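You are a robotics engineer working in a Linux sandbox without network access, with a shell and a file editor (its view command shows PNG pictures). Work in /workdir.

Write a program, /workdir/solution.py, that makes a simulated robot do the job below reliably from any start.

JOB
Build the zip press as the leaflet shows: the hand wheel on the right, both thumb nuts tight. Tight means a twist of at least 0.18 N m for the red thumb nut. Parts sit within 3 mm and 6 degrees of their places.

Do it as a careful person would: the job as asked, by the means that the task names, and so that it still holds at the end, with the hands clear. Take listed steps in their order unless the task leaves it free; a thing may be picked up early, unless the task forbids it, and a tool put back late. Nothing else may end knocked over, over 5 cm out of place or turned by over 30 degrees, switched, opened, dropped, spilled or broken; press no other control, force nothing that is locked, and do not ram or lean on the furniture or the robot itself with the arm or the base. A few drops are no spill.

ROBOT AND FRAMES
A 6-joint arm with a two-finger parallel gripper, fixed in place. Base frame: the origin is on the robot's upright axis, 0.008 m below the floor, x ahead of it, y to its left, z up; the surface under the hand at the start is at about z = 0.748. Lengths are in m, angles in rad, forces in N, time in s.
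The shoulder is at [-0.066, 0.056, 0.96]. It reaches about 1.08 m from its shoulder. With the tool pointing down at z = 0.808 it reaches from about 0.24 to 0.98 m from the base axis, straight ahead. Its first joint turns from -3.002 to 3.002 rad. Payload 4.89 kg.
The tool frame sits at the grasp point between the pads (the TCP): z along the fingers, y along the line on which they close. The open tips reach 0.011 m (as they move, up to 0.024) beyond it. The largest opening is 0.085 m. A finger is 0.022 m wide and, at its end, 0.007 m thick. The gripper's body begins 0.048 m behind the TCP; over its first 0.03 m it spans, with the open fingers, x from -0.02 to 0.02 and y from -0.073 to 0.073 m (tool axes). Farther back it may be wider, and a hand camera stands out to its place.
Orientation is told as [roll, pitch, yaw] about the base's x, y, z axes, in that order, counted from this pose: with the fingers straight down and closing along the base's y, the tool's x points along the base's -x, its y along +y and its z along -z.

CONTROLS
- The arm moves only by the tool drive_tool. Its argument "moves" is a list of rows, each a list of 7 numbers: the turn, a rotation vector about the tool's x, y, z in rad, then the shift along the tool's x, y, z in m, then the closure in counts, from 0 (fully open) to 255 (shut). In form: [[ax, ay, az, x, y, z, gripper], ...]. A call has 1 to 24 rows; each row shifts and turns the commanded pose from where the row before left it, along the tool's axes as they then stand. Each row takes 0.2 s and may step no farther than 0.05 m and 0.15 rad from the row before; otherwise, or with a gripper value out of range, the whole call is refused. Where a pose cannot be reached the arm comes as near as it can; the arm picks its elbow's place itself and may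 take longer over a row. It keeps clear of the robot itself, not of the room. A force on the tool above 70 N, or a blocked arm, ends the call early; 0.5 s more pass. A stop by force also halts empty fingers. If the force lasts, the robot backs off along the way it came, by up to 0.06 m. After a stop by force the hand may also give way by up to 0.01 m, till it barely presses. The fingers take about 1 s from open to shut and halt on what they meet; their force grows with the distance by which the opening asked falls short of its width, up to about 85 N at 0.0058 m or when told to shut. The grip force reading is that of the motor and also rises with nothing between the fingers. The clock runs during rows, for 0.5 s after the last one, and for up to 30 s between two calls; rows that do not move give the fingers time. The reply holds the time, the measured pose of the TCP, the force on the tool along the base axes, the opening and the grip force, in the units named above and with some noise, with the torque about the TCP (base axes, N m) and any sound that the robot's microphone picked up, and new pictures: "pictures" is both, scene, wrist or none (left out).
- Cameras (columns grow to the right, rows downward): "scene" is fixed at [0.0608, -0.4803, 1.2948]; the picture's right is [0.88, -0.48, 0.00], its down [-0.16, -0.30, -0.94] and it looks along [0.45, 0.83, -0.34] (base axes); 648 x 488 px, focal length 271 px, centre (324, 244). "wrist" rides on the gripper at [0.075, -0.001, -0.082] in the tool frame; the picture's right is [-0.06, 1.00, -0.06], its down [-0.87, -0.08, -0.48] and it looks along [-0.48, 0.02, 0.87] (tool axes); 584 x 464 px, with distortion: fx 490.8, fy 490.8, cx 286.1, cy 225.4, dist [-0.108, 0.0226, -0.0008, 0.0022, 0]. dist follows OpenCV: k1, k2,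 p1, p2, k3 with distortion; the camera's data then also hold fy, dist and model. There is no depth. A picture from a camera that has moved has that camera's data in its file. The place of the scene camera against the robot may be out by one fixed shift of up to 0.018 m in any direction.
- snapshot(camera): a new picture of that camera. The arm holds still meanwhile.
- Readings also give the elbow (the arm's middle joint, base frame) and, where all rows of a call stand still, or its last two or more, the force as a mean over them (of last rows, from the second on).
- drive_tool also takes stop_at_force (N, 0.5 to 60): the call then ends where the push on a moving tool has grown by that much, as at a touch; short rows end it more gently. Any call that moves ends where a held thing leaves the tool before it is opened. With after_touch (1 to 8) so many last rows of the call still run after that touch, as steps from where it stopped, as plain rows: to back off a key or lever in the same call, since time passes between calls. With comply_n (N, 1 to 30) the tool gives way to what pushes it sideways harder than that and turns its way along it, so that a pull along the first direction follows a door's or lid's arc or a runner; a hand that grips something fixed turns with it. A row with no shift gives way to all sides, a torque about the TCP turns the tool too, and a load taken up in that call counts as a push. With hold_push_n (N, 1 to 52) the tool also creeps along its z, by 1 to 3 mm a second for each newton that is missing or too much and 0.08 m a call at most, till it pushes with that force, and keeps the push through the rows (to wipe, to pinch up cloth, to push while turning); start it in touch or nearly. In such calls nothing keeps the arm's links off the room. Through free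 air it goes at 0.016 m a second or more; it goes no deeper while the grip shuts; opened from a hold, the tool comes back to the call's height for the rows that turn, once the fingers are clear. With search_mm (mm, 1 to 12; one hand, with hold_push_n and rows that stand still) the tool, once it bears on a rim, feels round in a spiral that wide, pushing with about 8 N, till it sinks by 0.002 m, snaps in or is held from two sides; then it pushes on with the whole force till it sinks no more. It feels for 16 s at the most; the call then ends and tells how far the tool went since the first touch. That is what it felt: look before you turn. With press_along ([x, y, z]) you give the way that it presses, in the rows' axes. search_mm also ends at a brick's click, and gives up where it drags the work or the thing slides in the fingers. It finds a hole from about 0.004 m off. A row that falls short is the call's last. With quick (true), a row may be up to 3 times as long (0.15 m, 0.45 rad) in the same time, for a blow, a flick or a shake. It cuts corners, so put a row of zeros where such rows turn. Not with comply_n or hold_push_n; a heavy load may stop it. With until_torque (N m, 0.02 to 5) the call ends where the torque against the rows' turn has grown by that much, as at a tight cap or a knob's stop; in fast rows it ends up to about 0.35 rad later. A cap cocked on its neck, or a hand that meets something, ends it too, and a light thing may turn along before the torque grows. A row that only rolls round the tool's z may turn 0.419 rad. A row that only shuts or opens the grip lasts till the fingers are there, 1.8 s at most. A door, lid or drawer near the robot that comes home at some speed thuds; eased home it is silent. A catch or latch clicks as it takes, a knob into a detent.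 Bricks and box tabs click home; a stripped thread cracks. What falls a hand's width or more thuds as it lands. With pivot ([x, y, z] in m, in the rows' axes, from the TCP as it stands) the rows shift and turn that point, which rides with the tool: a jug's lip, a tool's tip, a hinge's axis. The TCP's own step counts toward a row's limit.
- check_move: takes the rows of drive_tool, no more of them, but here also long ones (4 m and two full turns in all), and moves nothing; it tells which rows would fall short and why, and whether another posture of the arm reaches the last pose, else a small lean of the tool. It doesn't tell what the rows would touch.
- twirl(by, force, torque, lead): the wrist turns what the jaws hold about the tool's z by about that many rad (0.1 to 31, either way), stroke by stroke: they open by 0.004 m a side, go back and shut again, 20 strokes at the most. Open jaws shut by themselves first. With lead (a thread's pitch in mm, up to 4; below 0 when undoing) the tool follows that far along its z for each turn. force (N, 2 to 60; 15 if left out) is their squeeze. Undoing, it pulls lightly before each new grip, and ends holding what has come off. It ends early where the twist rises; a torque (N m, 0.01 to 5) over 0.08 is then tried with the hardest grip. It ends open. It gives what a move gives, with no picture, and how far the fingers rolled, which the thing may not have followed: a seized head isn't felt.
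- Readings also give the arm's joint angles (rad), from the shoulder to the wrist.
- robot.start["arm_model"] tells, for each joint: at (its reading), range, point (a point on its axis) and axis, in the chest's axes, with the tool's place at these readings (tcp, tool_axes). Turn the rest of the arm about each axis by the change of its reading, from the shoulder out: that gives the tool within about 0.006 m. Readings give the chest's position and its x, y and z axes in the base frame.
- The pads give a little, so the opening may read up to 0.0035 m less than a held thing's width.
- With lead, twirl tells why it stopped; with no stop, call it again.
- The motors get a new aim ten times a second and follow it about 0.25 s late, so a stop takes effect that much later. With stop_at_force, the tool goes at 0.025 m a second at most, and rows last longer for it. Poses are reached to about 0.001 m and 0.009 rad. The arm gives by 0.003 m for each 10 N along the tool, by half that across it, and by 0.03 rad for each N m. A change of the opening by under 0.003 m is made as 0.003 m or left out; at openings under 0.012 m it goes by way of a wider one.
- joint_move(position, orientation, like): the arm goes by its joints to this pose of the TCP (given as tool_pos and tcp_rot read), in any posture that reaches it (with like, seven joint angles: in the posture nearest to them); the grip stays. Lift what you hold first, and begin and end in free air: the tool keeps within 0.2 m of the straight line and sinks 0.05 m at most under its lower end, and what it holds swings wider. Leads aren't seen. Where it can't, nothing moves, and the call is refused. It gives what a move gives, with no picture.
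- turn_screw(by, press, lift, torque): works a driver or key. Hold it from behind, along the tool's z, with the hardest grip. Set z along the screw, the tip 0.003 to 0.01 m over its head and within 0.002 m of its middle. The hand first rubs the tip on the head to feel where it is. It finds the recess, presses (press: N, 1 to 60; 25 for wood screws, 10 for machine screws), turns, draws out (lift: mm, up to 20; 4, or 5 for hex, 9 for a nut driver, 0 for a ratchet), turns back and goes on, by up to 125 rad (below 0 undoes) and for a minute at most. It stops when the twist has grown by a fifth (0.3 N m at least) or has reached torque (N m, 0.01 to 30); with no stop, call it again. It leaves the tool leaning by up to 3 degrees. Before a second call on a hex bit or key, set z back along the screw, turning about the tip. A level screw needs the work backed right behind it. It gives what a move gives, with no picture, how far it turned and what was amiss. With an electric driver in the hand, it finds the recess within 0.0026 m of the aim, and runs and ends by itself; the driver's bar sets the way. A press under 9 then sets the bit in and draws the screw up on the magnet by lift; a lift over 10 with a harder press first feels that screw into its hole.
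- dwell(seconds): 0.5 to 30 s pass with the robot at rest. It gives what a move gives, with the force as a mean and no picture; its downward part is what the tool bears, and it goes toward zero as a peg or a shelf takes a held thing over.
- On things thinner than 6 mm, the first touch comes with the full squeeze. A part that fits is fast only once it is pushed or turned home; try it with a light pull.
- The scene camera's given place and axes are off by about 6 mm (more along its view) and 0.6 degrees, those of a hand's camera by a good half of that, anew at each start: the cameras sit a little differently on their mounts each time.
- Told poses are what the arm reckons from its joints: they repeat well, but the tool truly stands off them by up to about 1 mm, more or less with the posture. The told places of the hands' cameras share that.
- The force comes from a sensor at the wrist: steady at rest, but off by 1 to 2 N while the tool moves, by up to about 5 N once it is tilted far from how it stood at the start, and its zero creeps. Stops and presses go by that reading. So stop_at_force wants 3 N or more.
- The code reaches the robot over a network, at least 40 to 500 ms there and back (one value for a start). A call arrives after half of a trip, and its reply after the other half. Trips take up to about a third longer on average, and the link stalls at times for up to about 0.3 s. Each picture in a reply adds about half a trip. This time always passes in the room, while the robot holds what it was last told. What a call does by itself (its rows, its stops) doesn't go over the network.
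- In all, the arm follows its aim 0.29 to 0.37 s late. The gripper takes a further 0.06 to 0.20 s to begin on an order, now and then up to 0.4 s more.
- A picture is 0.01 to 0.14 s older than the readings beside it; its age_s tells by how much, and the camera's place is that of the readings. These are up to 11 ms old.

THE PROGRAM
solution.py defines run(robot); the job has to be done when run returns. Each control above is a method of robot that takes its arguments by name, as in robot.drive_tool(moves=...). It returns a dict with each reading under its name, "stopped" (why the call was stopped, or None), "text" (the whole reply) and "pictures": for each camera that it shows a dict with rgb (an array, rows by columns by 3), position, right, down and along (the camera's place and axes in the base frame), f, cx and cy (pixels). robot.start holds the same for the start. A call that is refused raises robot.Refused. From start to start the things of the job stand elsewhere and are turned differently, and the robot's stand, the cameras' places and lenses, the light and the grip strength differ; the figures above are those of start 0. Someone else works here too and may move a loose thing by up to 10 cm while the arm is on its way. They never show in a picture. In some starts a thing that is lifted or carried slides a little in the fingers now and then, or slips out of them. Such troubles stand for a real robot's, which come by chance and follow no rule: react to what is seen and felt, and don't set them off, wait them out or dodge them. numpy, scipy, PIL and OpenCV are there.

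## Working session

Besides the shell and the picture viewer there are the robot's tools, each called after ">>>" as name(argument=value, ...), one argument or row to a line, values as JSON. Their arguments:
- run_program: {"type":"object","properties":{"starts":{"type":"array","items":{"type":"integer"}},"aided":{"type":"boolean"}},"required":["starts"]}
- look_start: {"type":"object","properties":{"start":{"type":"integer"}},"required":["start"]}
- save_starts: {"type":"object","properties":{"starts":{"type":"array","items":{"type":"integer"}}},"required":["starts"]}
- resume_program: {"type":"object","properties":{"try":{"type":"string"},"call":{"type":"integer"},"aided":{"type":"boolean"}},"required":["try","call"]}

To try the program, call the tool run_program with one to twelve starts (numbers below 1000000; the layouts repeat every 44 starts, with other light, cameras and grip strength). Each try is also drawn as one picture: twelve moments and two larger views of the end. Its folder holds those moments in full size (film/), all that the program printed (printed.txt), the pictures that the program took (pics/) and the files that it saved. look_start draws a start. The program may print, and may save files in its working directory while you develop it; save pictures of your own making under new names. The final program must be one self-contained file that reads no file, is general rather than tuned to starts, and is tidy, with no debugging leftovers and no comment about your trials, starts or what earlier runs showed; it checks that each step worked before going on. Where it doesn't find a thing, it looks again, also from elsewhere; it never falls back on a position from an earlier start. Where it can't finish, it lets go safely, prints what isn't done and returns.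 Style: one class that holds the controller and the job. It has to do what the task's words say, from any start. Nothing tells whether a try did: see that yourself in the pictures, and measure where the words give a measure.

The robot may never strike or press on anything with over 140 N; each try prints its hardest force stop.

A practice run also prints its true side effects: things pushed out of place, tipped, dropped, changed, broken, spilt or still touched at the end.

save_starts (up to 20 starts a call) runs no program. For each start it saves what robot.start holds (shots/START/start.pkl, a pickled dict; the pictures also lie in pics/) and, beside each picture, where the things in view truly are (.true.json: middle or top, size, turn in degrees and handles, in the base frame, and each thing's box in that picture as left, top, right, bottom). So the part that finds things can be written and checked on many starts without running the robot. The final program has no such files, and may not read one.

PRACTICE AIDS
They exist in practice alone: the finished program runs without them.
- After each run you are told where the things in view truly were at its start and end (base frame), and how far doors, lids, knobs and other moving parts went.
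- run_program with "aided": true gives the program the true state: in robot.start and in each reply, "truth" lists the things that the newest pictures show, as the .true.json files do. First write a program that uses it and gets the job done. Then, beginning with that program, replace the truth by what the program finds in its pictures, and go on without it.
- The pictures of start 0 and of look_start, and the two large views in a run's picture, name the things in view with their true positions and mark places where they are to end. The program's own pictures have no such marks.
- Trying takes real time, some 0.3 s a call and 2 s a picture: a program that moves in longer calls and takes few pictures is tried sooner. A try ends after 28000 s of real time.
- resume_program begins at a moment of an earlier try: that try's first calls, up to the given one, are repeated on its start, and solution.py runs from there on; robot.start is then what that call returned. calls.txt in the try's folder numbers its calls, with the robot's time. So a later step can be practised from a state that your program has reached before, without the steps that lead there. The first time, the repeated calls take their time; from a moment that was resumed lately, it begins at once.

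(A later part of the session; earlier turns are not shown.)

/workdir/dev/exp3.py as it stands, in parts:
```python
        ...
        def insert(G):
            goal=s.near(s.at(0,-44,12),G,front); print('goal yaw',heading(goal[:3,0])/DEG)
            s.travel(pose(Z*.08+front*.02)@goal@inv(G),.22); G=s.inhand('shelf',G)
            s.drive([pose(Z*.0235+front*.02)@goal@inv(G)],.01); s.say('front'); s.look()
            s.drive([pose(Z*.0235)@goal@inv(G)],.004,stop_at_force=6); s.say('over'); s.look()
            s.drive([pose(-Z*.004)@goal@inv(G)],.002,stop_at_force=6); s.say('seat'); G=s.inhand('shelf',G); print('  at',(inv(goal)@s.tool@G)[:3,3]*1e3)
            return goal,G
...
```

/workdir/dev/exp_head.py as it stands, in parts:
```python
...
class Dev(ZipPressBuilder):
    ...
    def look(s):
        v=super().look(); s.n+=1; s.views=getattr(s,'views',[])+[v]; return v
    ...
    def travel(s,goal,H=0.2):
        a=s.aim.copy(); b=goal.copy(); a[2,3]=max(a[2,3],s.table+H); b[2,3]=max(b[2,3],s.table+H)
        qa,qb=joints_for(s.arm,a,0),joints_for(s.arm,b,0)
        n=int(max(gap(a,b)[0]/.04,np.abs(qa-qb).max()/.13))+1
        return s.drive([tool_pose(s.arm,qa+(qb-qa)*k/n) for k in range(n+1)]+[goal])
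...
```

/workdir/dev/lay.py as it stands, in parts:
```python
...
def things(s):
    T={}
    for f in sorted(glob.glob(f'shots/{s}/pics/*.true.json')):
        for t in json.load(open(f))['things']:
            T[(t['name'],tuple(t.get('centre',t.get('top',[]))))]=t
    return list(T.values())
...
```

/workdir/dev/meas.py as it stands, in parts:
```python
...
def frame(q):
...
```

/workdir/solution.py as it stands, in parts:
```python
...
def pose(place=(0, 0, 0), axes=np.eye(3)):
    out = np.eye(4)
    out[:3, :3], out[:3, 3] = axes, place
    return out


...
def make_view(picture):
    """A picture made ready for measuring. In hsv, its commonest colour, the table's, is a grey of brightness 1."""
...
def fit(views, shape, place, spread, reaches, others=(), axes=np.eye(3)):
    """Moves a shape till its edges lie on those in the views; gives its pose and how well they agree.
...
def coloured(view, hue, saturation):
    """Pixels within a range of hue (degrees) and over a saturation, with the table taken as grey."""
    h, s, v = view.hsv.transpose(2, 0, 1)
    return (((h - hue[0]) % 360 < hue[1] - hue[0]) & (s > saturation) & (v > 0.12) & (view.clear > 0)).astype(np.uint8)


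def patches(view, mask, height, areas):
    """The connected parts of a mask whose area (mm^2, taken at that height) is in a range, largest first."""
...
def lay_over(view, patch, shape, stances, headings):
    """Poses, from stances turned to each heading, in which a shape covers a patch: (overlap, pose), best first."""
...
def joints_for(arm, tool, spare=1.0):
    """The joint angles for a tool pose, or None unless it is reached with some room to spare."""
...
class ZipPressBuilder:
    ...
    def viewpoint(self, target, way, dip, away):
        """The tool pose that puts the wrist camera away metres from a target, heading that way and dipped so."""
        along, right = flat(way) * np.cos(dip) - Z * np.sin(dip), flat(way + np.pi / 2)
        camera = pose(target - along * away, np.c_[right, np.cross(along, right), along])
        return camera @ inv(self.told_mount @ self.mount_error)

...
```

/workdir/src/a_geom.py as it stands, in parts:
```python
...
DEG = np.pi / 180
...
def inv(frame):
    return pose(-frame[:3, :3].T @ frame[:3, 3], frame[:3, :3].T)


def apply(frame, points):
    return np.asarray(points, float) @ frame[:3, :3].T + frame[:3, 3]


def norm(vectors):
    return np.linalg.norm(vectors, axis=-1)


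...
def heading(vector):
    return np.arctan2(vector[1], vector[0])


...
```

```bash
cd /workdir && cat dev/exp1.py dev/exp2.py dev/exp3.py dev/state.py dev/lay.py dev/map.py dev/mp.py dev/mont.py; cat shots/0/pics/*scene*.true.json | head -c 3500; ls shots/0 shots/0/pics
```

```text
def run(robot):
    s=Dev(robot)
    try:
        s.setup(); front=-s.frame[:3,1]; right=s.frame[:3,0]; k=s.scale*MM
        def block(xy,yaw,side,lev):
            P=s.locate('block',xy,yaw); G=s.pick('block',P,(0,0,30),X,20.8*k,.013,-P[:3,3])
            goal=s.near(s.at(60*side,0,12+30*lev),G,front); up=(72-30*lev)*k
            s.travel(pose(Z*(up+.022))@goal@inv(G)); G=s.inhand('block',G)
            s.drive([pose(Z*(up+.003))@goal@inv(G)],.01); s.say('over'); s.look()
            s.drive([pose(Z*(up-.008))@goal@inv(G)],.002,stop_at_force=10); s.say('enter')
            s.drive([pose(-Z*.004)@goal@inv(G)],.005,stop_at_force=12); s.say('seat'); print('  at',(inv(goal)@s.tool@G)[:3,3]*1e3); s.look()
            s.set_jaws(.028); s.say('open'); s.drive([pose(Z*.09)@s.aim],.02); s.say('out'); s.look()
        def roller(kind,xy,yaw,lev):
            P=s.locate(kind,xy,yaw,31); G=s.pick(kind,P,(5,0,0),Y,29.4*k,.009,-P[:3,0])
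            goal=s.at(0,0,36+30*lev); up=(70-30*lev)*k
            s.travel(pose(Z*(up+.02))@goal@inv(G)); G=s.inhand(kind,G)
            s.drive([pose(Z*.03)@goal@inv(G)],.01); s.say('over'); s.look()
            s.drive([pose(-Z*.004)@goal@inv(G)],.004,stop_at_force=12); s.say('seat'); print('  at',(inv(goal)@s.tool@G)[:3,3]*1e3); s.look()
            s.set_jaws(.04); s.say('open'); s.drive([pose(Z*.09)@s.aim],.02); s.say('out'); s.look()
        block((.306,.671),165,-1,0); block((.46,.543),78,1,0); roller('silver',(.719,.084),-60,0)
        block((.499,.46),9,-1,1); block((.67,.237),173,1,1); roller('orange',(.304,.478),-28,1)
    finally: s.save()
def run(robot):
    s=resume(robot)
    try:
        front=-s.frame[:3,1]; right=s.frame[:3,0]; k=s.scale*MM
        P=s.locate('bridge',(.83,.255),-41); G=s.pick('bridge',P,(0,0,15.5),Y,50*k,.009,-P[:3,0])
        goal=s.at(0,0,84-11.5)
        s.travel(pose(Z*.045)@goal@inv(G)); G=s.inhand('bridge',G)
        s.drive([pose(Z*.018)@goal@inv(G)],.01); s.say('over'); s.look()
        s.drive([pose(-Z*.005)@goal@inv(G)],.002,stop_at_force=12); s.say('seat'); print('  at',(inv(goal)@s.tool@G)[:3,3]*1e3); s.look()
        s.set_jaws(.06); s.say('open'); s.drive([pose(Z*.09)@s.aim],.02); s.say('out'); s.look()
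        for xy,side in (((.627,.392),1),((.408,.598),-1)):
            P=s.locate('nut',xy,40); G=s.pick('nut',P,(0,0,11),Y,26*k,.006,-P[:3,3])
            goal=s.at(60*side,-17.4*side,92)@turned(Z*np.pi/2)
            s.travel(pose(Z*.03)@goal@inv(G)); s.inhand('nut',G)
            s.drive([pose(Z*.01)@goal@inv(G)],.01); s.say('over'); s.look()
            s.drive([pose(-Z*.003)@goal@inv(G)],.001,stop_at_force=6); s.say('touch'); print('  at',(inv(goal)@s.tool@G)[:3,3]*1e3); s.look()
            for i in range(3):
                s.take_readings(robot.twirl(by=31,force=15,torque=.25,lead=1.0)); s.reset_aim(); s.say('twirl'); print('  at',(inv(goal)@s.tool@G)[:3,3]*1e3,s.joints[5],list(s.reply)); s.look()
                if s.reply['stopped'] or 'twist' in s.reply['text']: break
            s.closure=closure_for(.04); s.drive([pose(Z*.09)@s.aim],.02); s.say('out'); s.look()
        P=s.locate('shelf',(.469,.061),-114)
        G=s.pick('shelf',P,(43.4,-10,43),X,3.2*k,.004,-P[:3,1],.009)
        s.travel(pose(Z*.1)@s.aim); s.inhand('shelf',G); robot.snapshot(camera='scene')
    finally: s.save()
def run(robot):
    s=resume(robot); s.closure=255
    try:
        front=-s.frame[:3,1]; right=s.frame[:3,0]; k=s.scale*MM
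        G=inv(s.tool)@pose((.469,.061,.915-.021),rot(Z*-113.7*DEG)); G[:3,3]=[-.00997,.04285,.064]
        def insert(G):
            goal=s.near(s.at(0,-44,12),G,front); print('goal yaw',heading(goal[:3,0])/DEG)
            s.travel(pose(Z*.08+front*.02)@goal@inv(G),.22); G=s.inhand('shelf',G)
            s.drive([pose(Z*.0235+front*.02)@goal@inv(G)],.01); s.say('front'); s.look()
            s.drive([pose(Z*.0235)@goal@inv(G)],.004,stop_at_force=6); s.say('over'); s.look()
            s.drive([pose(-Z*.004)@goal@inv(G)],.002,stop_at_force=6); s.say('seat'); G=s.inhand('shelf',G); print('  at',(inv(goal)@s.tool@G)[:3,3]*1e3)
            return goal,G
        goal,G=insert(G)
        s.drive([pose(Z*.0235)@goal@inv(G),pose(Z*.0235+front*.02)@goal@inv(G)],.004); s.say('back out'); G=s.inhand('shelf',G)
        spot=s.at(150,-200,0)@turned(Z*np.pi/2)
        s.travel(pose(Z*.02)@spot@inv(G),.22); s.drive([pose(-Z*.004)@spot@inv(G)],.002,stop_at_force=5); s.set_jaws(.013); s.drive([pose(Z*.05)@s.aim]); s.closure=0
        h=heading(s.frame[:3,1])
        for way in (90,45,0,-45,-90):
            s.travel(s.viewpoint(spot[:3,3]+Z*.02,h+way*DEG,38*DEG,.2),.08); s.look()
        P=s.locate('shelf',spot[:2,3],heading(spot[:3,0])/DEG+180)
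        G=s.pick('shelf',P,(43.4,-10,43),X,3.2*k,.004,-P[:3,1],.009)
        goal,G=insert(G)
        s.set_jaws(.013); s.say('open'); s.drive([pose(Z*.09+front*.01)@s.aim],.02); s.closure=0
        for way in (70,0,-70):
            s.travel(s.viewpoint(apply(s.frame,[0,-.02,.05]),h+way*DEG,45*DEG,.27),.15); s.look()
        T=pose(s.at(60,-17.4,92)[:3,3]+Z*.029,rot(Z*h)@DOWN)
        s.closure=closure_for(.038); s.travel(pose(Z*.03)@T); s.drive([T],.01); s.take_readings(robot.dwell(seconds=1)); s.say('around'); s.set_jaws(0); s.say('shut')
        for i in range(26):
            s.drive([s.aim@turned(Z*(.0087 if i<6 else .03))]); s.say('turn')
    finally: s.save()
import pickle,sys,base64
d=pickle.load(open(sys.argv[1]+'/log.pkl','rb')); del d['views']
st=pickle.load(open(f"shots/{int(sys.argv[1].split('start')[1])}/start.pkl",'rb')); del st['pictures']['scene']; del st['pictures']['wrist']['rgb']; d['start']=st
print('STATE=pickle.loads(__import__("base64").b64decode(%r))'%base64.b64encode(pickle.dumps(d)))
print('''
import sys
def resume(robot):
    sys.stdout=open('log.txt','w',buffering=1)
    s=Dev(Record(start=STATE['start'])); s.robot=robot
    for k in ('frame','scale','mount_error','told_mount'): setattr(s,k,STATE[k])
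    s.table=s.frame[2,3]; s.shapes={n:scaled(x,s.scale) for n,x in s.shapes.items()}
    s.take_readings(robot.dwell(seconds=.5)); s.reset_aim(); s.closure=closure_for(s.width); return s
''')
import json,glob,numpy as np,collections
def things(s):
    T={}
    for f in sorted(glob.glob(f'shots/{s}/pics/*.true.json')):
        for t in json.load(open(f))['things']:
            T[(t['name'],tuple(t.get('centre',t.get('top',[]))))]=t
    return list(T.values())
if __name__=='__main__':
    D=collections.defaultdict(list)
    for s in range(46):
        for t in things(s): D[t['name']].append((s,t))
    for n,l in D.items():
        c=np.array([t['centre'] for s,t in l]); sz=np.array([t['size'] for s,t in l])
        print(n,len(l),'c',c.min(0),c.max(0),'r',np.hypot(c[:,0],c[:,1]).min().round(3),np.hypot(c[:,0],c[:,1]).max().round(3),'size',sz.min(0),sz.max(0),'tilt',sorted(set(t['tilt'] for s,t in l)),set(k for s,t in l for k in t))
        print('    yaw',[int(t['yaw']) for s,t in l][:46])
    for s in (0,1,2,3,44,45):
        print(s,[(t['name'][:6],t['size']) for t in things(s)])
from lib import *
from lay import things
F=make_shape(frame_solids(),3)
out={}; ims=[]
M=np.full((900,1600,3),255,np.uint8); px=lambda q:(int(800+q[0]*1000),int(450-q[1]*1000))
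col=dict(blue=(0,0,255),red=(255,0,0),orange=(255,140,0),yellow=(200,200,0),white=(120,120,120),silver=(0,0,0),tumbler=(0,200,200),leaflet=(200,0,200))
for s in range(44):
    d=pickle.load(open(f'shots/{s}/start.pkl','rb')); v=mkview(d['pictures']['scene']); T=things(s)
    tz=[t['foot_top_z'][0] for t in T if 'block' in t['name']][0]; sc=[t['size'][0] for t in T if 'silver' in t['name']][0]/.176
    sh=scaled(F,sc); best=(0,)
    for b in patches(v,coloured(v,(110,195),.22),tz+.02,(6000,80000)):
        o,P=lay_over(v,b,sh,[pose((0,0,tz))],np.arange(-100,10,8)*DEG)[0]
        P,a=fit([v],sh,P,[.01,.01,.003,0,0,.2],[4,3,2])
        if a*o>best[0]: best=(a*o,P)
    if best[0]<0.2: print(s,'none'); continue
    P=best[1]; out[s]=(P,sc)
    print(s,round(best[0],2),P[:3,3],round(heading(P[:3,0])/DEG),round(sc,3),'r',round(norm(P[:2,3]-[.06,0]),2),'az',round(heading(P[:2,3]-[.06,0])/DEG),end=' | ' if s%2==0 else '\n')
    for t in T:
        c=col.get(t['name'].split()[0])
        if c: cv2.circle(M,px(apply(inv(P),t['centre'])),6,c,-1)
    # rectified
    gx,gy=np.meshgrid(np.arange(-.8,.8,.004),np.arange(.6,-.45,-.004)); W=apply(P,np.stack([gx,gy,0*gx],-1))
    im=sample(v.rgb,pixels(v,W)); cv2.putText(im,str(s),(3,15),0,.6,(255,255,0),2); ims.append(im)
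for k in range(-7,8): cv2.line(M,px((k/10,-1)),px((k/10,1)),(200,200,200)); cv2.line(M,px((-1,k/10)),px((1,k/10)),(200,200,200))
cv2.rectangle(M,px((-.085,-.075)),px((.085,.035)),(0,150,0),2)
mont([M],1,'dev/m.png',.7); mont(ims[4:24],4,'dev/m2.png'); pickle.dump(out,open('dev/frames.pkl','wb'))
import sys,glob,cv2
sys.path.insert(0,'dev')
from mont import mont
d=sys.argv[1]; cols=int(sys.argv[2]); idx=eval('list('+sys.argv[3]+')'); sc=float(sys.argv[4]) if len(sys.argv)>4 else 1
fs=sorted(glob.glob(d+'/pics/*.png'))
ims=[]
for i in idx:
    if i>=len(fs): continue
    im=cv2.imread(fs[i])[:,:,::-1].copy(); cv2.putText(im,f'{i}:'+fs[i].split('/')[-1][:-4],(5,20),0,0.6,(255,255,0),2); ims.append(im)
mont(ims,cols,'dev/m.png',sc)
import pickle,sys,numpy as np,cv2
def mont(ims,cols,out,scale=1):
    h=max(i.shape[0] for i in ims);w=max(i.shape[1] for i in ims)
    rows=(len(ims)+cols-1)//cols
    M=np.zeros((rows*h,cols*w,3),np.uint8)
    for k,i in enumerate(ims):
        M[k//cols*h:k//cols*h+i.shape[0],k%cols*w:k%cols*w+i.shape[1]]=i
    if scale!=1: M=cv2.resize(M,None,fx=scale,fy=scale,interpolation=cv2.INTER_AREA if scale<1 else cv2.INTER_CUBIC)
    cv2.imwrite(out,M[:,:,::-1])
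if __name__=='__main__':
    for c in ('scene','wrist'):
      for b in range(0,45,9):
        ims=[]
        for s in range(b,b+9):
            i=pickle.load(open(f'shots/{s}/start.pkl','rb'))['pictures'][c]['rgb'].copy()
            cv2.putText(i,str(s),(5,25),0,0.8,(255,255,0),2); ims.append(i)
        mont(ims,3,f'dev/m_{c}_{b}.png')
{"time_s": 0.0, "things": [{"name": "blue bearing block", "centre": [0.355, 0.839, 0.762], "size": [0.021, 0.029, 0.03], "yaw": 129.0, "tilt": 0, "foot_top_z": [0.748, 0.777], "box": [250, 253, 257, 261]}, {"name": "blue bearing block", "centre": [0.624, 0.539, 0.762], "size": [0.021, 0.029, 0.03], "yaw": -95.0, "tilt": 0, "foot_top_z": [0.748, 0.777], "box": [323, 264, 331, 272]}, {"name": "blue bearing block", "centre": [0.397, 0.641, 0.762], "size": [0.021, 0.029, 0.03], "yaw": -166.0, "tilt": 0, "foot_top_z": [0.748, 0.777], "box": [270, 265, 277, 274]}, {"name": "blue bearing block", "centre": [0.222, 0.378, 0.762], "size": [0.021, 0.029, 0.03], "yaw": 112.0, "tilt": 0, "foot_top_z": [0.748, 0.777], "box": [245, 301, 256, 313]}, {"name": "silver drive roller", "centre": [0.495, 0.233, 0.778], "size": [0.174, 0.044, 0.044], "yaw": -76.0, "tilt": 11, "foot_top_z": [0.753, 0.804], "box": [320, 293, 360, 320]}, {"name": "orange rubber roller", "centre": [0.293, 0.675, 0.778], "size": [0.147, 0.029, 0.029], "yaw": -28.0, "tilt": 11, "foot_top_z": [0.761, 0.795], "box": [233, 265, 265, 272]}, {"name": "yellow bridge plate", "centre": [0.62, 0.337, 0.757], "size": [0.148, 0.049, 0.019], "yaw": -39.0, "tilt": 0, "foot_top_z": [0.748, 0.767], "box": [331, 281, 369, 292]}, {"name": "white feed shelf", "centre": [0.839, 0.318, 0.769], "size": [0.089, 0.049, 0.043], "yaw": 36.0, "tilt": 0, "foot_top_z": [0.748, 0.79], "box": [387, 267, 402, 285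]}, {"name": "red thumb nut", "centre": [0.57, 0.602, 0.756], "size": [0.026, 0.026, 0.016], "yaw": 171.0, "tilt": 0, "foot_top_z": [0.748, 0.763]}, {"name": "red thumb nut", "centre": [0.477, 0.678, 0.756], "size": [0.026, 0.026, 0.016], "yaw": 2.0, "tilt": 0, "foot_top_z": [0.748, 0.763]}, {"name": "tumbler", "centre": [0.229, 0.512, 0.794], "size": [0.08, 0.078, 0.092], "yaw": -22.0, "tilt": 0, "foot_top_z": [0.748, 0.84], "box": [231, 268, 253, 298]}, {"name": "wooden roller rest", "centre": [0.293, 0.675, 0.764], "size": [0.148, 0.049, 0.034], "yaw": -28.0, "tilt": 0, "foot_top_z": [0.748, 0.781], "box": [234, 266, 267, 277]}]}shots/0:
pics
start.pkl

shots/0/pics:
000_scene.json
000_scene.png
000_scene.true.json
000_wrist.json
000_wrist.png
000_wrist.true.json
```

View /workdir/start0/pics/000_scene.png

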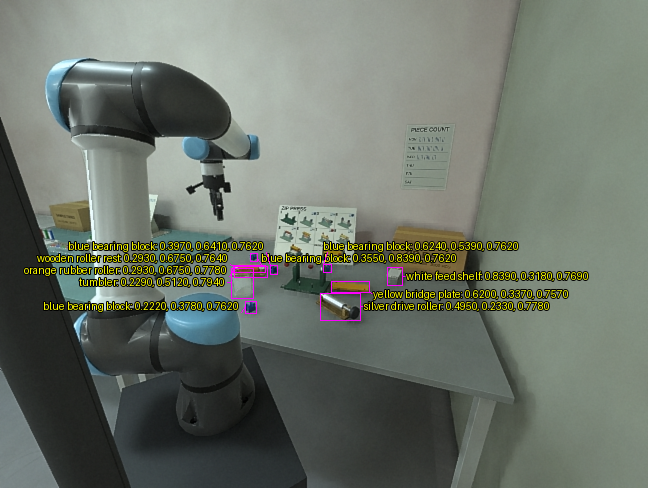

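View /workdir/start0/pics/000_wrist.png

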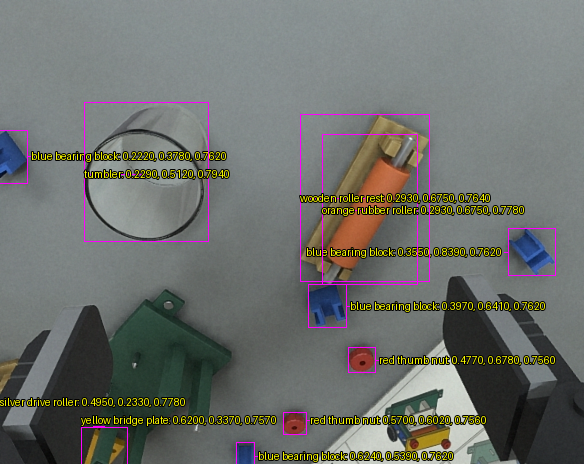

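```bash
cd /workdir && ls runs/010_start10/pics | head -5; cat > /tmp/a.py <<'E'
import sys; sys.path.insert(0,'dev')
from lib import *
from lay import things
import collections
Fr=pickle.load(open('dev/frames.pkl','rb'))
C=collections.Counter(t['name'] for s in range(44) for t in things(s)); print(C)
for s in range(44):
    P,sc=Fr[s]
    for t in things(s):
        r=norm(np.array(t['centre'][:2])-[.06,0])
        if 'leaflet' in t['name'] and s<14: print(s,'leaf',apply(inv(P),t['centre']),t['size'],round(t['yaw']-heading(P[:3,0])/DEG),t['tilt'],t['foot_top_z'],round(sc,3))
far=[(s,t['name'].split()[0],round(norm(np.array(t['centre'][:2])-[.06,0]),2)) for s in range(44) for t in things(s) if norm(np.array(t['centre'][:2])-[.06,0])>.88 and t['name'].split()[0] in('blue','red','orange','silver','yellow','white')]
print(' '.join(f'{a}:{b}:{c}' for a,b,c in far))
print(sorted(round(norm(np.array(t['centre'][:2])-[.06,0]),2).item() for s in range(44) for t in things(s))[:10])
print(sorted(set(tuple(t['size']) for s in range(44) for t in things(s) if 'tumbler' in t['name'])))
E
python3 /tmp/a.py
```

```text
221_wrist.json
221_wrist.png
223_wrist.json
223_wrist.png
225_wrist.json
Counter({'blue bearing block': 176, 'red thumb nut': 85, 'silver drive roller': 44, 'orange rubber roller': 44, 'yellow bridge plate': 44, 'white feed shelf': 44, 'wooden roller rest': 39, 'tumbler': 22, 'leaflet': 2})
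0:blue:0.89 1:blue:0.91 1:blue:0.89 3:blue:0.92 4:red:0.88 6:blue:0.91 8:blue:0.98 9:white:0.93 9:red:0.9 12:red:0.95 14:blue:0.96 14:white:0.94 14:red:0.9 19:yellow:0.92 19:red:0.89 21:yellow:0.88 21:red:0.95 24:white:0.89 24:red:0.89 24:red:0.93 27:blue:1.01 27:red:0.97 29:silver:0.9 34:white:0.9 34:red:0.99 34:red:1.02 35:blue:0.96 36:blue:0.89 36:orange:0.9 36:red:0.97 36:red:0.93 39:red:1.01 40:blue:0.91 40:red:0.94 40:red:1.0 41:red:0.89 42:blue:0.9 42:red:0.91 42:red:0.89
[0.34, 0.37, 0.38, 0.39, 0.39, 0.4, 0.4, 0.4, 0.41, 0.41]
[(0.08, 0.078, 0.092)]
```

```bash
cd /workdir && cat runs/010_start10/pics/221_wrist.json; df -h . | tail -1; cat > dev/exp4.py <<'E'
def run(robot):
    s=Dev(robot)
    v=make_view(robot.start['pictures']['scene']); sh=s.shapes['frame']; tz=.745; best=(0,)
    v.hsv=cv2.cvtColor((v.image/np.median(v.image[v.clear>0],0)).astype(np.float32),cv2.COLOR_RGB2HSV)
    for b in patches(v,coloured(v,(110,195),.22),tz+.02,(6000,80000)):
        o,P=lay_over(v,b,sh,[pose((0,0,tz))],np.arange(-100,10,8)*DEG)[0]
        P,a=fit([v],sh,P,[.01,.01,.003,0,0,.2],[4,3,2])
        if a*o>best[0]: best=(a*o,P)
    s.frame=best[1]; s.table=tz
    def see(p,away=.55):
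        for dip in (80,70,60,50,90):
            T=s.viewpoint(p,heading(p-s.arm.base),dip*DEG,away)
            if joints_for(s.arm,T) is not None:
                ok=s.travel(T); s.look(); return dip*(1 if ok else -1)
    out=[see(s.frame[:3,3],.45)]
    for k,x in enumerate((-.36,-.12,.12,.36)):
        for y in (-.17,.03,.23)[::1 if k%2 else -1]:
            out.append(see(apply(s.frame,[x,y,0])))
    h=heading(s.frame[:3,1])
    for way,dip,away,dx,dy in ((-60,60,.27,0.0,.03),(0,88,.27,0,0),(0,55,.27,.05,.02),(70,60,.27,-.02,-.04)):
        T=s.viewpoint(apply(s.frame,[dx,dy,.05]),h+way*DEG,dip*DEG,away)
        if joints_for(s.arm,T) is not None: s.travel(T,0.17); s.look()
    print(out)
E
cat src/*.py dev/exp_head.py dev/exp4.py > solution.py
```

```text
{"position": [0.4698, 0.1819, 0.9822], "right": [-0.6561, 0.7523, -0.0608], "down": [0.6373, 0.5952, 0.4894], "along": [0.4044, 0.2824, -0.8699], "f": 495.2, "cx": 309.5, "cy": 226.6, "fy": 494.9, "dist": [-0.1437, 0.0278, -0.0001, 0.0008, 0], "model": "radial", "age_s": 0.043}/dev/vda        252G  1.8G   80G   3% /
```

>>> run_program(
  starts=[0,5,34,8],
)

```text
start 0: the program ran to its end; ended at 43 s after 34 calls; force stops 0; side effects: none; picture: runs/011_start0/film.png
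truly, at the start (base frame, m): blue bearing block middle [0.355, 0.839, 0.762], turned 129.0 degrees; blue bearing block middle [0.624, 0.539, 0.762], turned -95.0 degrees; blue bearing block middle [0.397, 0.641, 0.762], turned -166.0 degrees; blue bearing block middle [0.222, 0.378, 0.762], turned 112.0 degrees; silver drive roller middle [0.495, 0.233, 0.778], turned -76.0 degrees; orange rubber roller middle [0.293, 0.675, 0.778], turned -28.0 degrees; yellow bridge plate middle [0.62, 0.337, 0.757], turned -39.0 degrees; white feed shelf middle [0.839, 0.318, 0.769], turned 36.0 degrees; red thumb nut middle [0.57, 0.602, 0.756], turned 171.0 degrees; red thumb nut middle [0.477, 0.678, 0.756], turned 2.0 degrees; tumbler middle [0.229, 0.512, 0.794], turned -22.0 degrees; wooden roller rest middle [0.293, 0.675, 0.764], turned -28.0 degrees
truly, at the end (base frame, m): blue bearing block middle [0.355, 0.839, 0.762], turned 129.0 degrees; blue bearing block middle [0.624, 0.539, 0.762], turned -95.0 degrees; blue bearing block middle [0.397, 0.641, 0.762], turned -166.0 degrees; blue bearing block middle [0.222, 0.378, 0.762], turned 112.0 degrees; silver drive roller middle [0.495, 0.233, 0.778], turned -76.0 degrees; orange rubber roller middle [0.293, 0.675, 0.778], turned -28.0 degrees; yellow bridge plate middle [0.62, 0.337, 0.757], turned -39.0 degrees; white feed shelf middle [0.839, 0.318, 0.769], turned 36.0 degrees; red thumb nut middle [0.57, 0.602, 0.756], turned 171.0 degrees; red thumb nut middle [0.477, 0.678, 0.756], turned 2.0 degrees; wooden roller rest middle [0.491, 0.246, 0.764], turned -76.0 degrees; tumbler middle [0.229, 0.512, 0.794], turned -22.0 degrees; wooden roller rest middle [0.293, 0.675, 0.764], turned -28.0 degrees; leaflet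 middle [0.664, 0.733, 0.877], turned -37.0 degrees
[80, 60, 70, 80, 80, 80, 60, 60, 80, 80, 80, 70, 60]

start 5: the program ran to its end; ended at 51 s after 34 calls; force stops 0; side effects: none; picture: runs/011_start5/film.png
truly, at the start (base frame, m): blue bearing block middle [0.83, -0.246, 0.76], turned -87.0 degrees; blue bearing block middle [0.76, 0.238, 0.76], turned 79.0 degrees; blue bearing block middle [0.519, 0.098, 0.76], turned 112.0 degrees; blue bearing block middle [0.499, 0.291, 0.76], turned -150.0 degrees; silver drive roller middle [0.492, -0.322, 0.775], turned -52.0 degrees; orange rubber roller middle [0.662, 0.071, 0.775], turned -107.0 degrees; yellow bridge plate middle [0.743, -0.232, 0.755], turned 106.0 degrees; white feed shelf middle [0.722, -0.536, 0.766], turned 68.0 degrees; red thumb nut middle [0.741, 0.095, 0.753], turned 2.0 degrees; red thumb nut middle [0.746, 0.178, 0.753], turned -125.0 degrees; wooden roller rest middle [0.483, -0.312, 0.762], turned -52.0 degrees
truly, at the end (base frame, m): blue bearing block middle [0.83, -0.246, 0.76], turned -87.0 degrees; blue bearing block middle [0.76, 0.238, 0.76], turned 79.0 degrees; silver drive roller middle [0.492, -0.322, 0.775], turned -52.0 degrees; orange rubber roller middle [0.662, 0.071, 0.775], turned -107.0 degrees; yellow bridge plate middle [0.743, -0.232, 0.755], turned 106.0 degrees; white feed shelf middle [0.722, -0.536, 0.766], turned 68.0 degrees; red thumb nut middle [0.741, 0.095, 0.753], turned 2.0 degrees; red thumb nut middle [0.746, 0.178, 0.753], turned -125.0 degrees; wooden roller rest middle [0.483, -0.312, 0.762], turned -52.0 degrees; wooden roller rest middle [0.662, 0.071, 0.762], turned -107.0 degrees; leaflet middle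 [0.995, -0.144, 0.875], turned -92.0 degrees
[80, 70, 80, 80, 80, 80, 70, 70, 80, 80, 80, 70, 60]

start 34: the program ran to its end; ended at 54 s after 32 calls; force stops 0; side effects: none; picture: runs/011_start34/film.png
truly, at the start (base frame, m): blue bearing block middle [0.58, 0.624, 0.748], turned -107.0 degrees; blue bearing block middle [0.611, 0.574, 0.748], turned 140.0 degrees; blue bearing block middle [0.444, 0.762, 0.748], turned 20.0 degrees; blue bearing block middle [0.391, 0.45, 0.748], turned -24.0 degrees; silver drive roller middle [0.565, 0.315, 0.763], turned -71.0 degrees; orange rubber roller middle [0.351, 0.725, 0.763], turned -57.0 degrees; yellow bridge plate middle [0.692, 0.494, 0.743], turned 11.0 degrees; white feed shelf middle [0.653, 0.675, 0.754], turned 160.0 degrees; red thumb nut middle [0.457, 0.902, 0.742], turned 112.0 degrees; red thumb nut middle [0.437, 0.951, 0.742], turned -126.0 degrees; tumbler middle [0.722, 0.224, 0.78], turned 72.0 degrees; wooden roller rest middle [0.561, 0.327, 0.75], turned -71.0 degrees
truly, at the end (base frame, m): blue bearing block middle [0.58, 0.624, 0.748], turned -107.0 degrees; blue bearing block middle [0.611, 0.574, 0.748], turned 140.0 degrees; blue bearing block middle [0.444, 0.762, 0.748], turned 20.0 degrees; blue bearing block middle [0.391, 0.45, 0.748], turned -24.0 degrees; silver drive roller middle [0.565, 0.315, 0.763], turned -71.0 degrees; orange rubber roller middle [0.351, 0.725, 0.763], turned -57.0 degrees; yellow bridge plate middle [0.692, 0.494, 0.743], turned 11.0 degrees; white feed shelf middle [0.653, 0.675, 0.754], turned 160.0 degrees; red thumb nut middle [0.457, 0.902, 0.742], turned 112.0 degrees; red thumb nut middle [0.437, 0.951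, 0.742], turned -126.0 degrees; wooden roller rest middle [0.561, 0.327, 0.75], turned -71.0 degrees; wooden roller rest middle [0.35, 0.725, 0.75], turned -57.0 degrees; tumbler middle [0.722, 0.224, 0.78], turned 72.0 degrees; leaflet middle [0.709, 0.832, 0.859], turned -42.0 degrees
[80, 50, 70, 80, 80, 70, 60, 60, 70, 80, 80, 70, 50]

start 8: the program ran to its end; ended at 56 s after 34 calls; force stops 0; side effects: none; picture: runs/011_start8/film.png
truly, at the start (base frame, m): blue bearing block middle [0.137, 0.71, 0.748], turned -141.0 degrees; blue bearing block middle [0.305, 0.469, 0.748], turned 101.0 degrees; blue bearing block middle [0.507, 0.873, 0.748], turned -155.0 degrees; blue bearing block middle [0.483, 0.693, 0.748], turned 56.0 degrees; silver drive roller middle [0.62, 0.365, 0.763], turned -17.0 degrees; orange rubber roller middle [0.421, 0.644, 0.763], turned -69.0 degrees; yellow bridge plate middle [0.627, 0.52, 0.743], turned -35.0 degrees; white feed shelf middle [0.512, 0.272, 0.754], turned -24.0 degrees; red thumb nut middle [0.236, 0.457, 0.741], turned -61.0 degrees; red thumb nut middle [0.275, 0.701, 0.741], turned -20.0 degrees; wooden roller rest middle [0.607, 0.368, 0.75], turned -17.0 degrees
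truly, at the end (base frame, m): blue bearing block middle [0.137, 0.71, 0.748], turned -141.0 degrees; blue bearing block middle [0.305, 0.469, 0.748], turned 101.0 degrees; blue bearing block middle [0.507, 0.873, 0.748], turned -155.0 degrees; blue bearing block middle [0.483, 0.693, 0.748], turned 56.0 degrees; silver drive roller middle [0.62, 0.365, 0.763], turned -17.0 degrees; orange rubber roller middle [0.421, 0.644, 0.763], turned -69.0 degrees; yellow bridge plate middle [0.627, 0.52, 0.743], turned -35.0 degrees; white feed shelf middle [0.512, 0.272, 0.754], turned -24.0 degrees; red thumb nut middle [0.236, 0.457, 0.741], turned -61.0 degrees; red thumb nut middle [0.275, 0.701, 0.741], turned -20.0 degrees; wooden roller rest middle [0.607, 0.368, 0.75], turned -17.0 degrees; wooden roller rest middle [0.42, 0.644, 0.75], turned -69.0 degrees; leaflet middle [0.732, 0.7, 0.875], turned -40.0 degrees
[80, 60, 70, 80, 80, 80, 70, 70, 80, 80, 80, 70, 60]
```

```bash
cd /workdir; ls runs; ls runs/011*
```

```text
004_start10
005_start10
006_start10
007_start10
008_start10
009_start10
010_start10
011_start0
011_start34
011_start5
011_start8
runs/011_start0:
calls.txt
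film
film.png
pics
printed.txt
solution.py

runs/011_start34:
calls.txt
film
film.png
pics
printed.txt
solution.py

runs/011_start5:
calls.txt
film
film.png
pics
printed.txt
solution.py

runs/011_start8:
calls.txt
film
film.png
pics
printed.txt
solution.py
```

```bash
cd /workdir; python3 dev/mp.py runs/011_start34 4 "range(17)" 0.7
```

```text
(no output)
```

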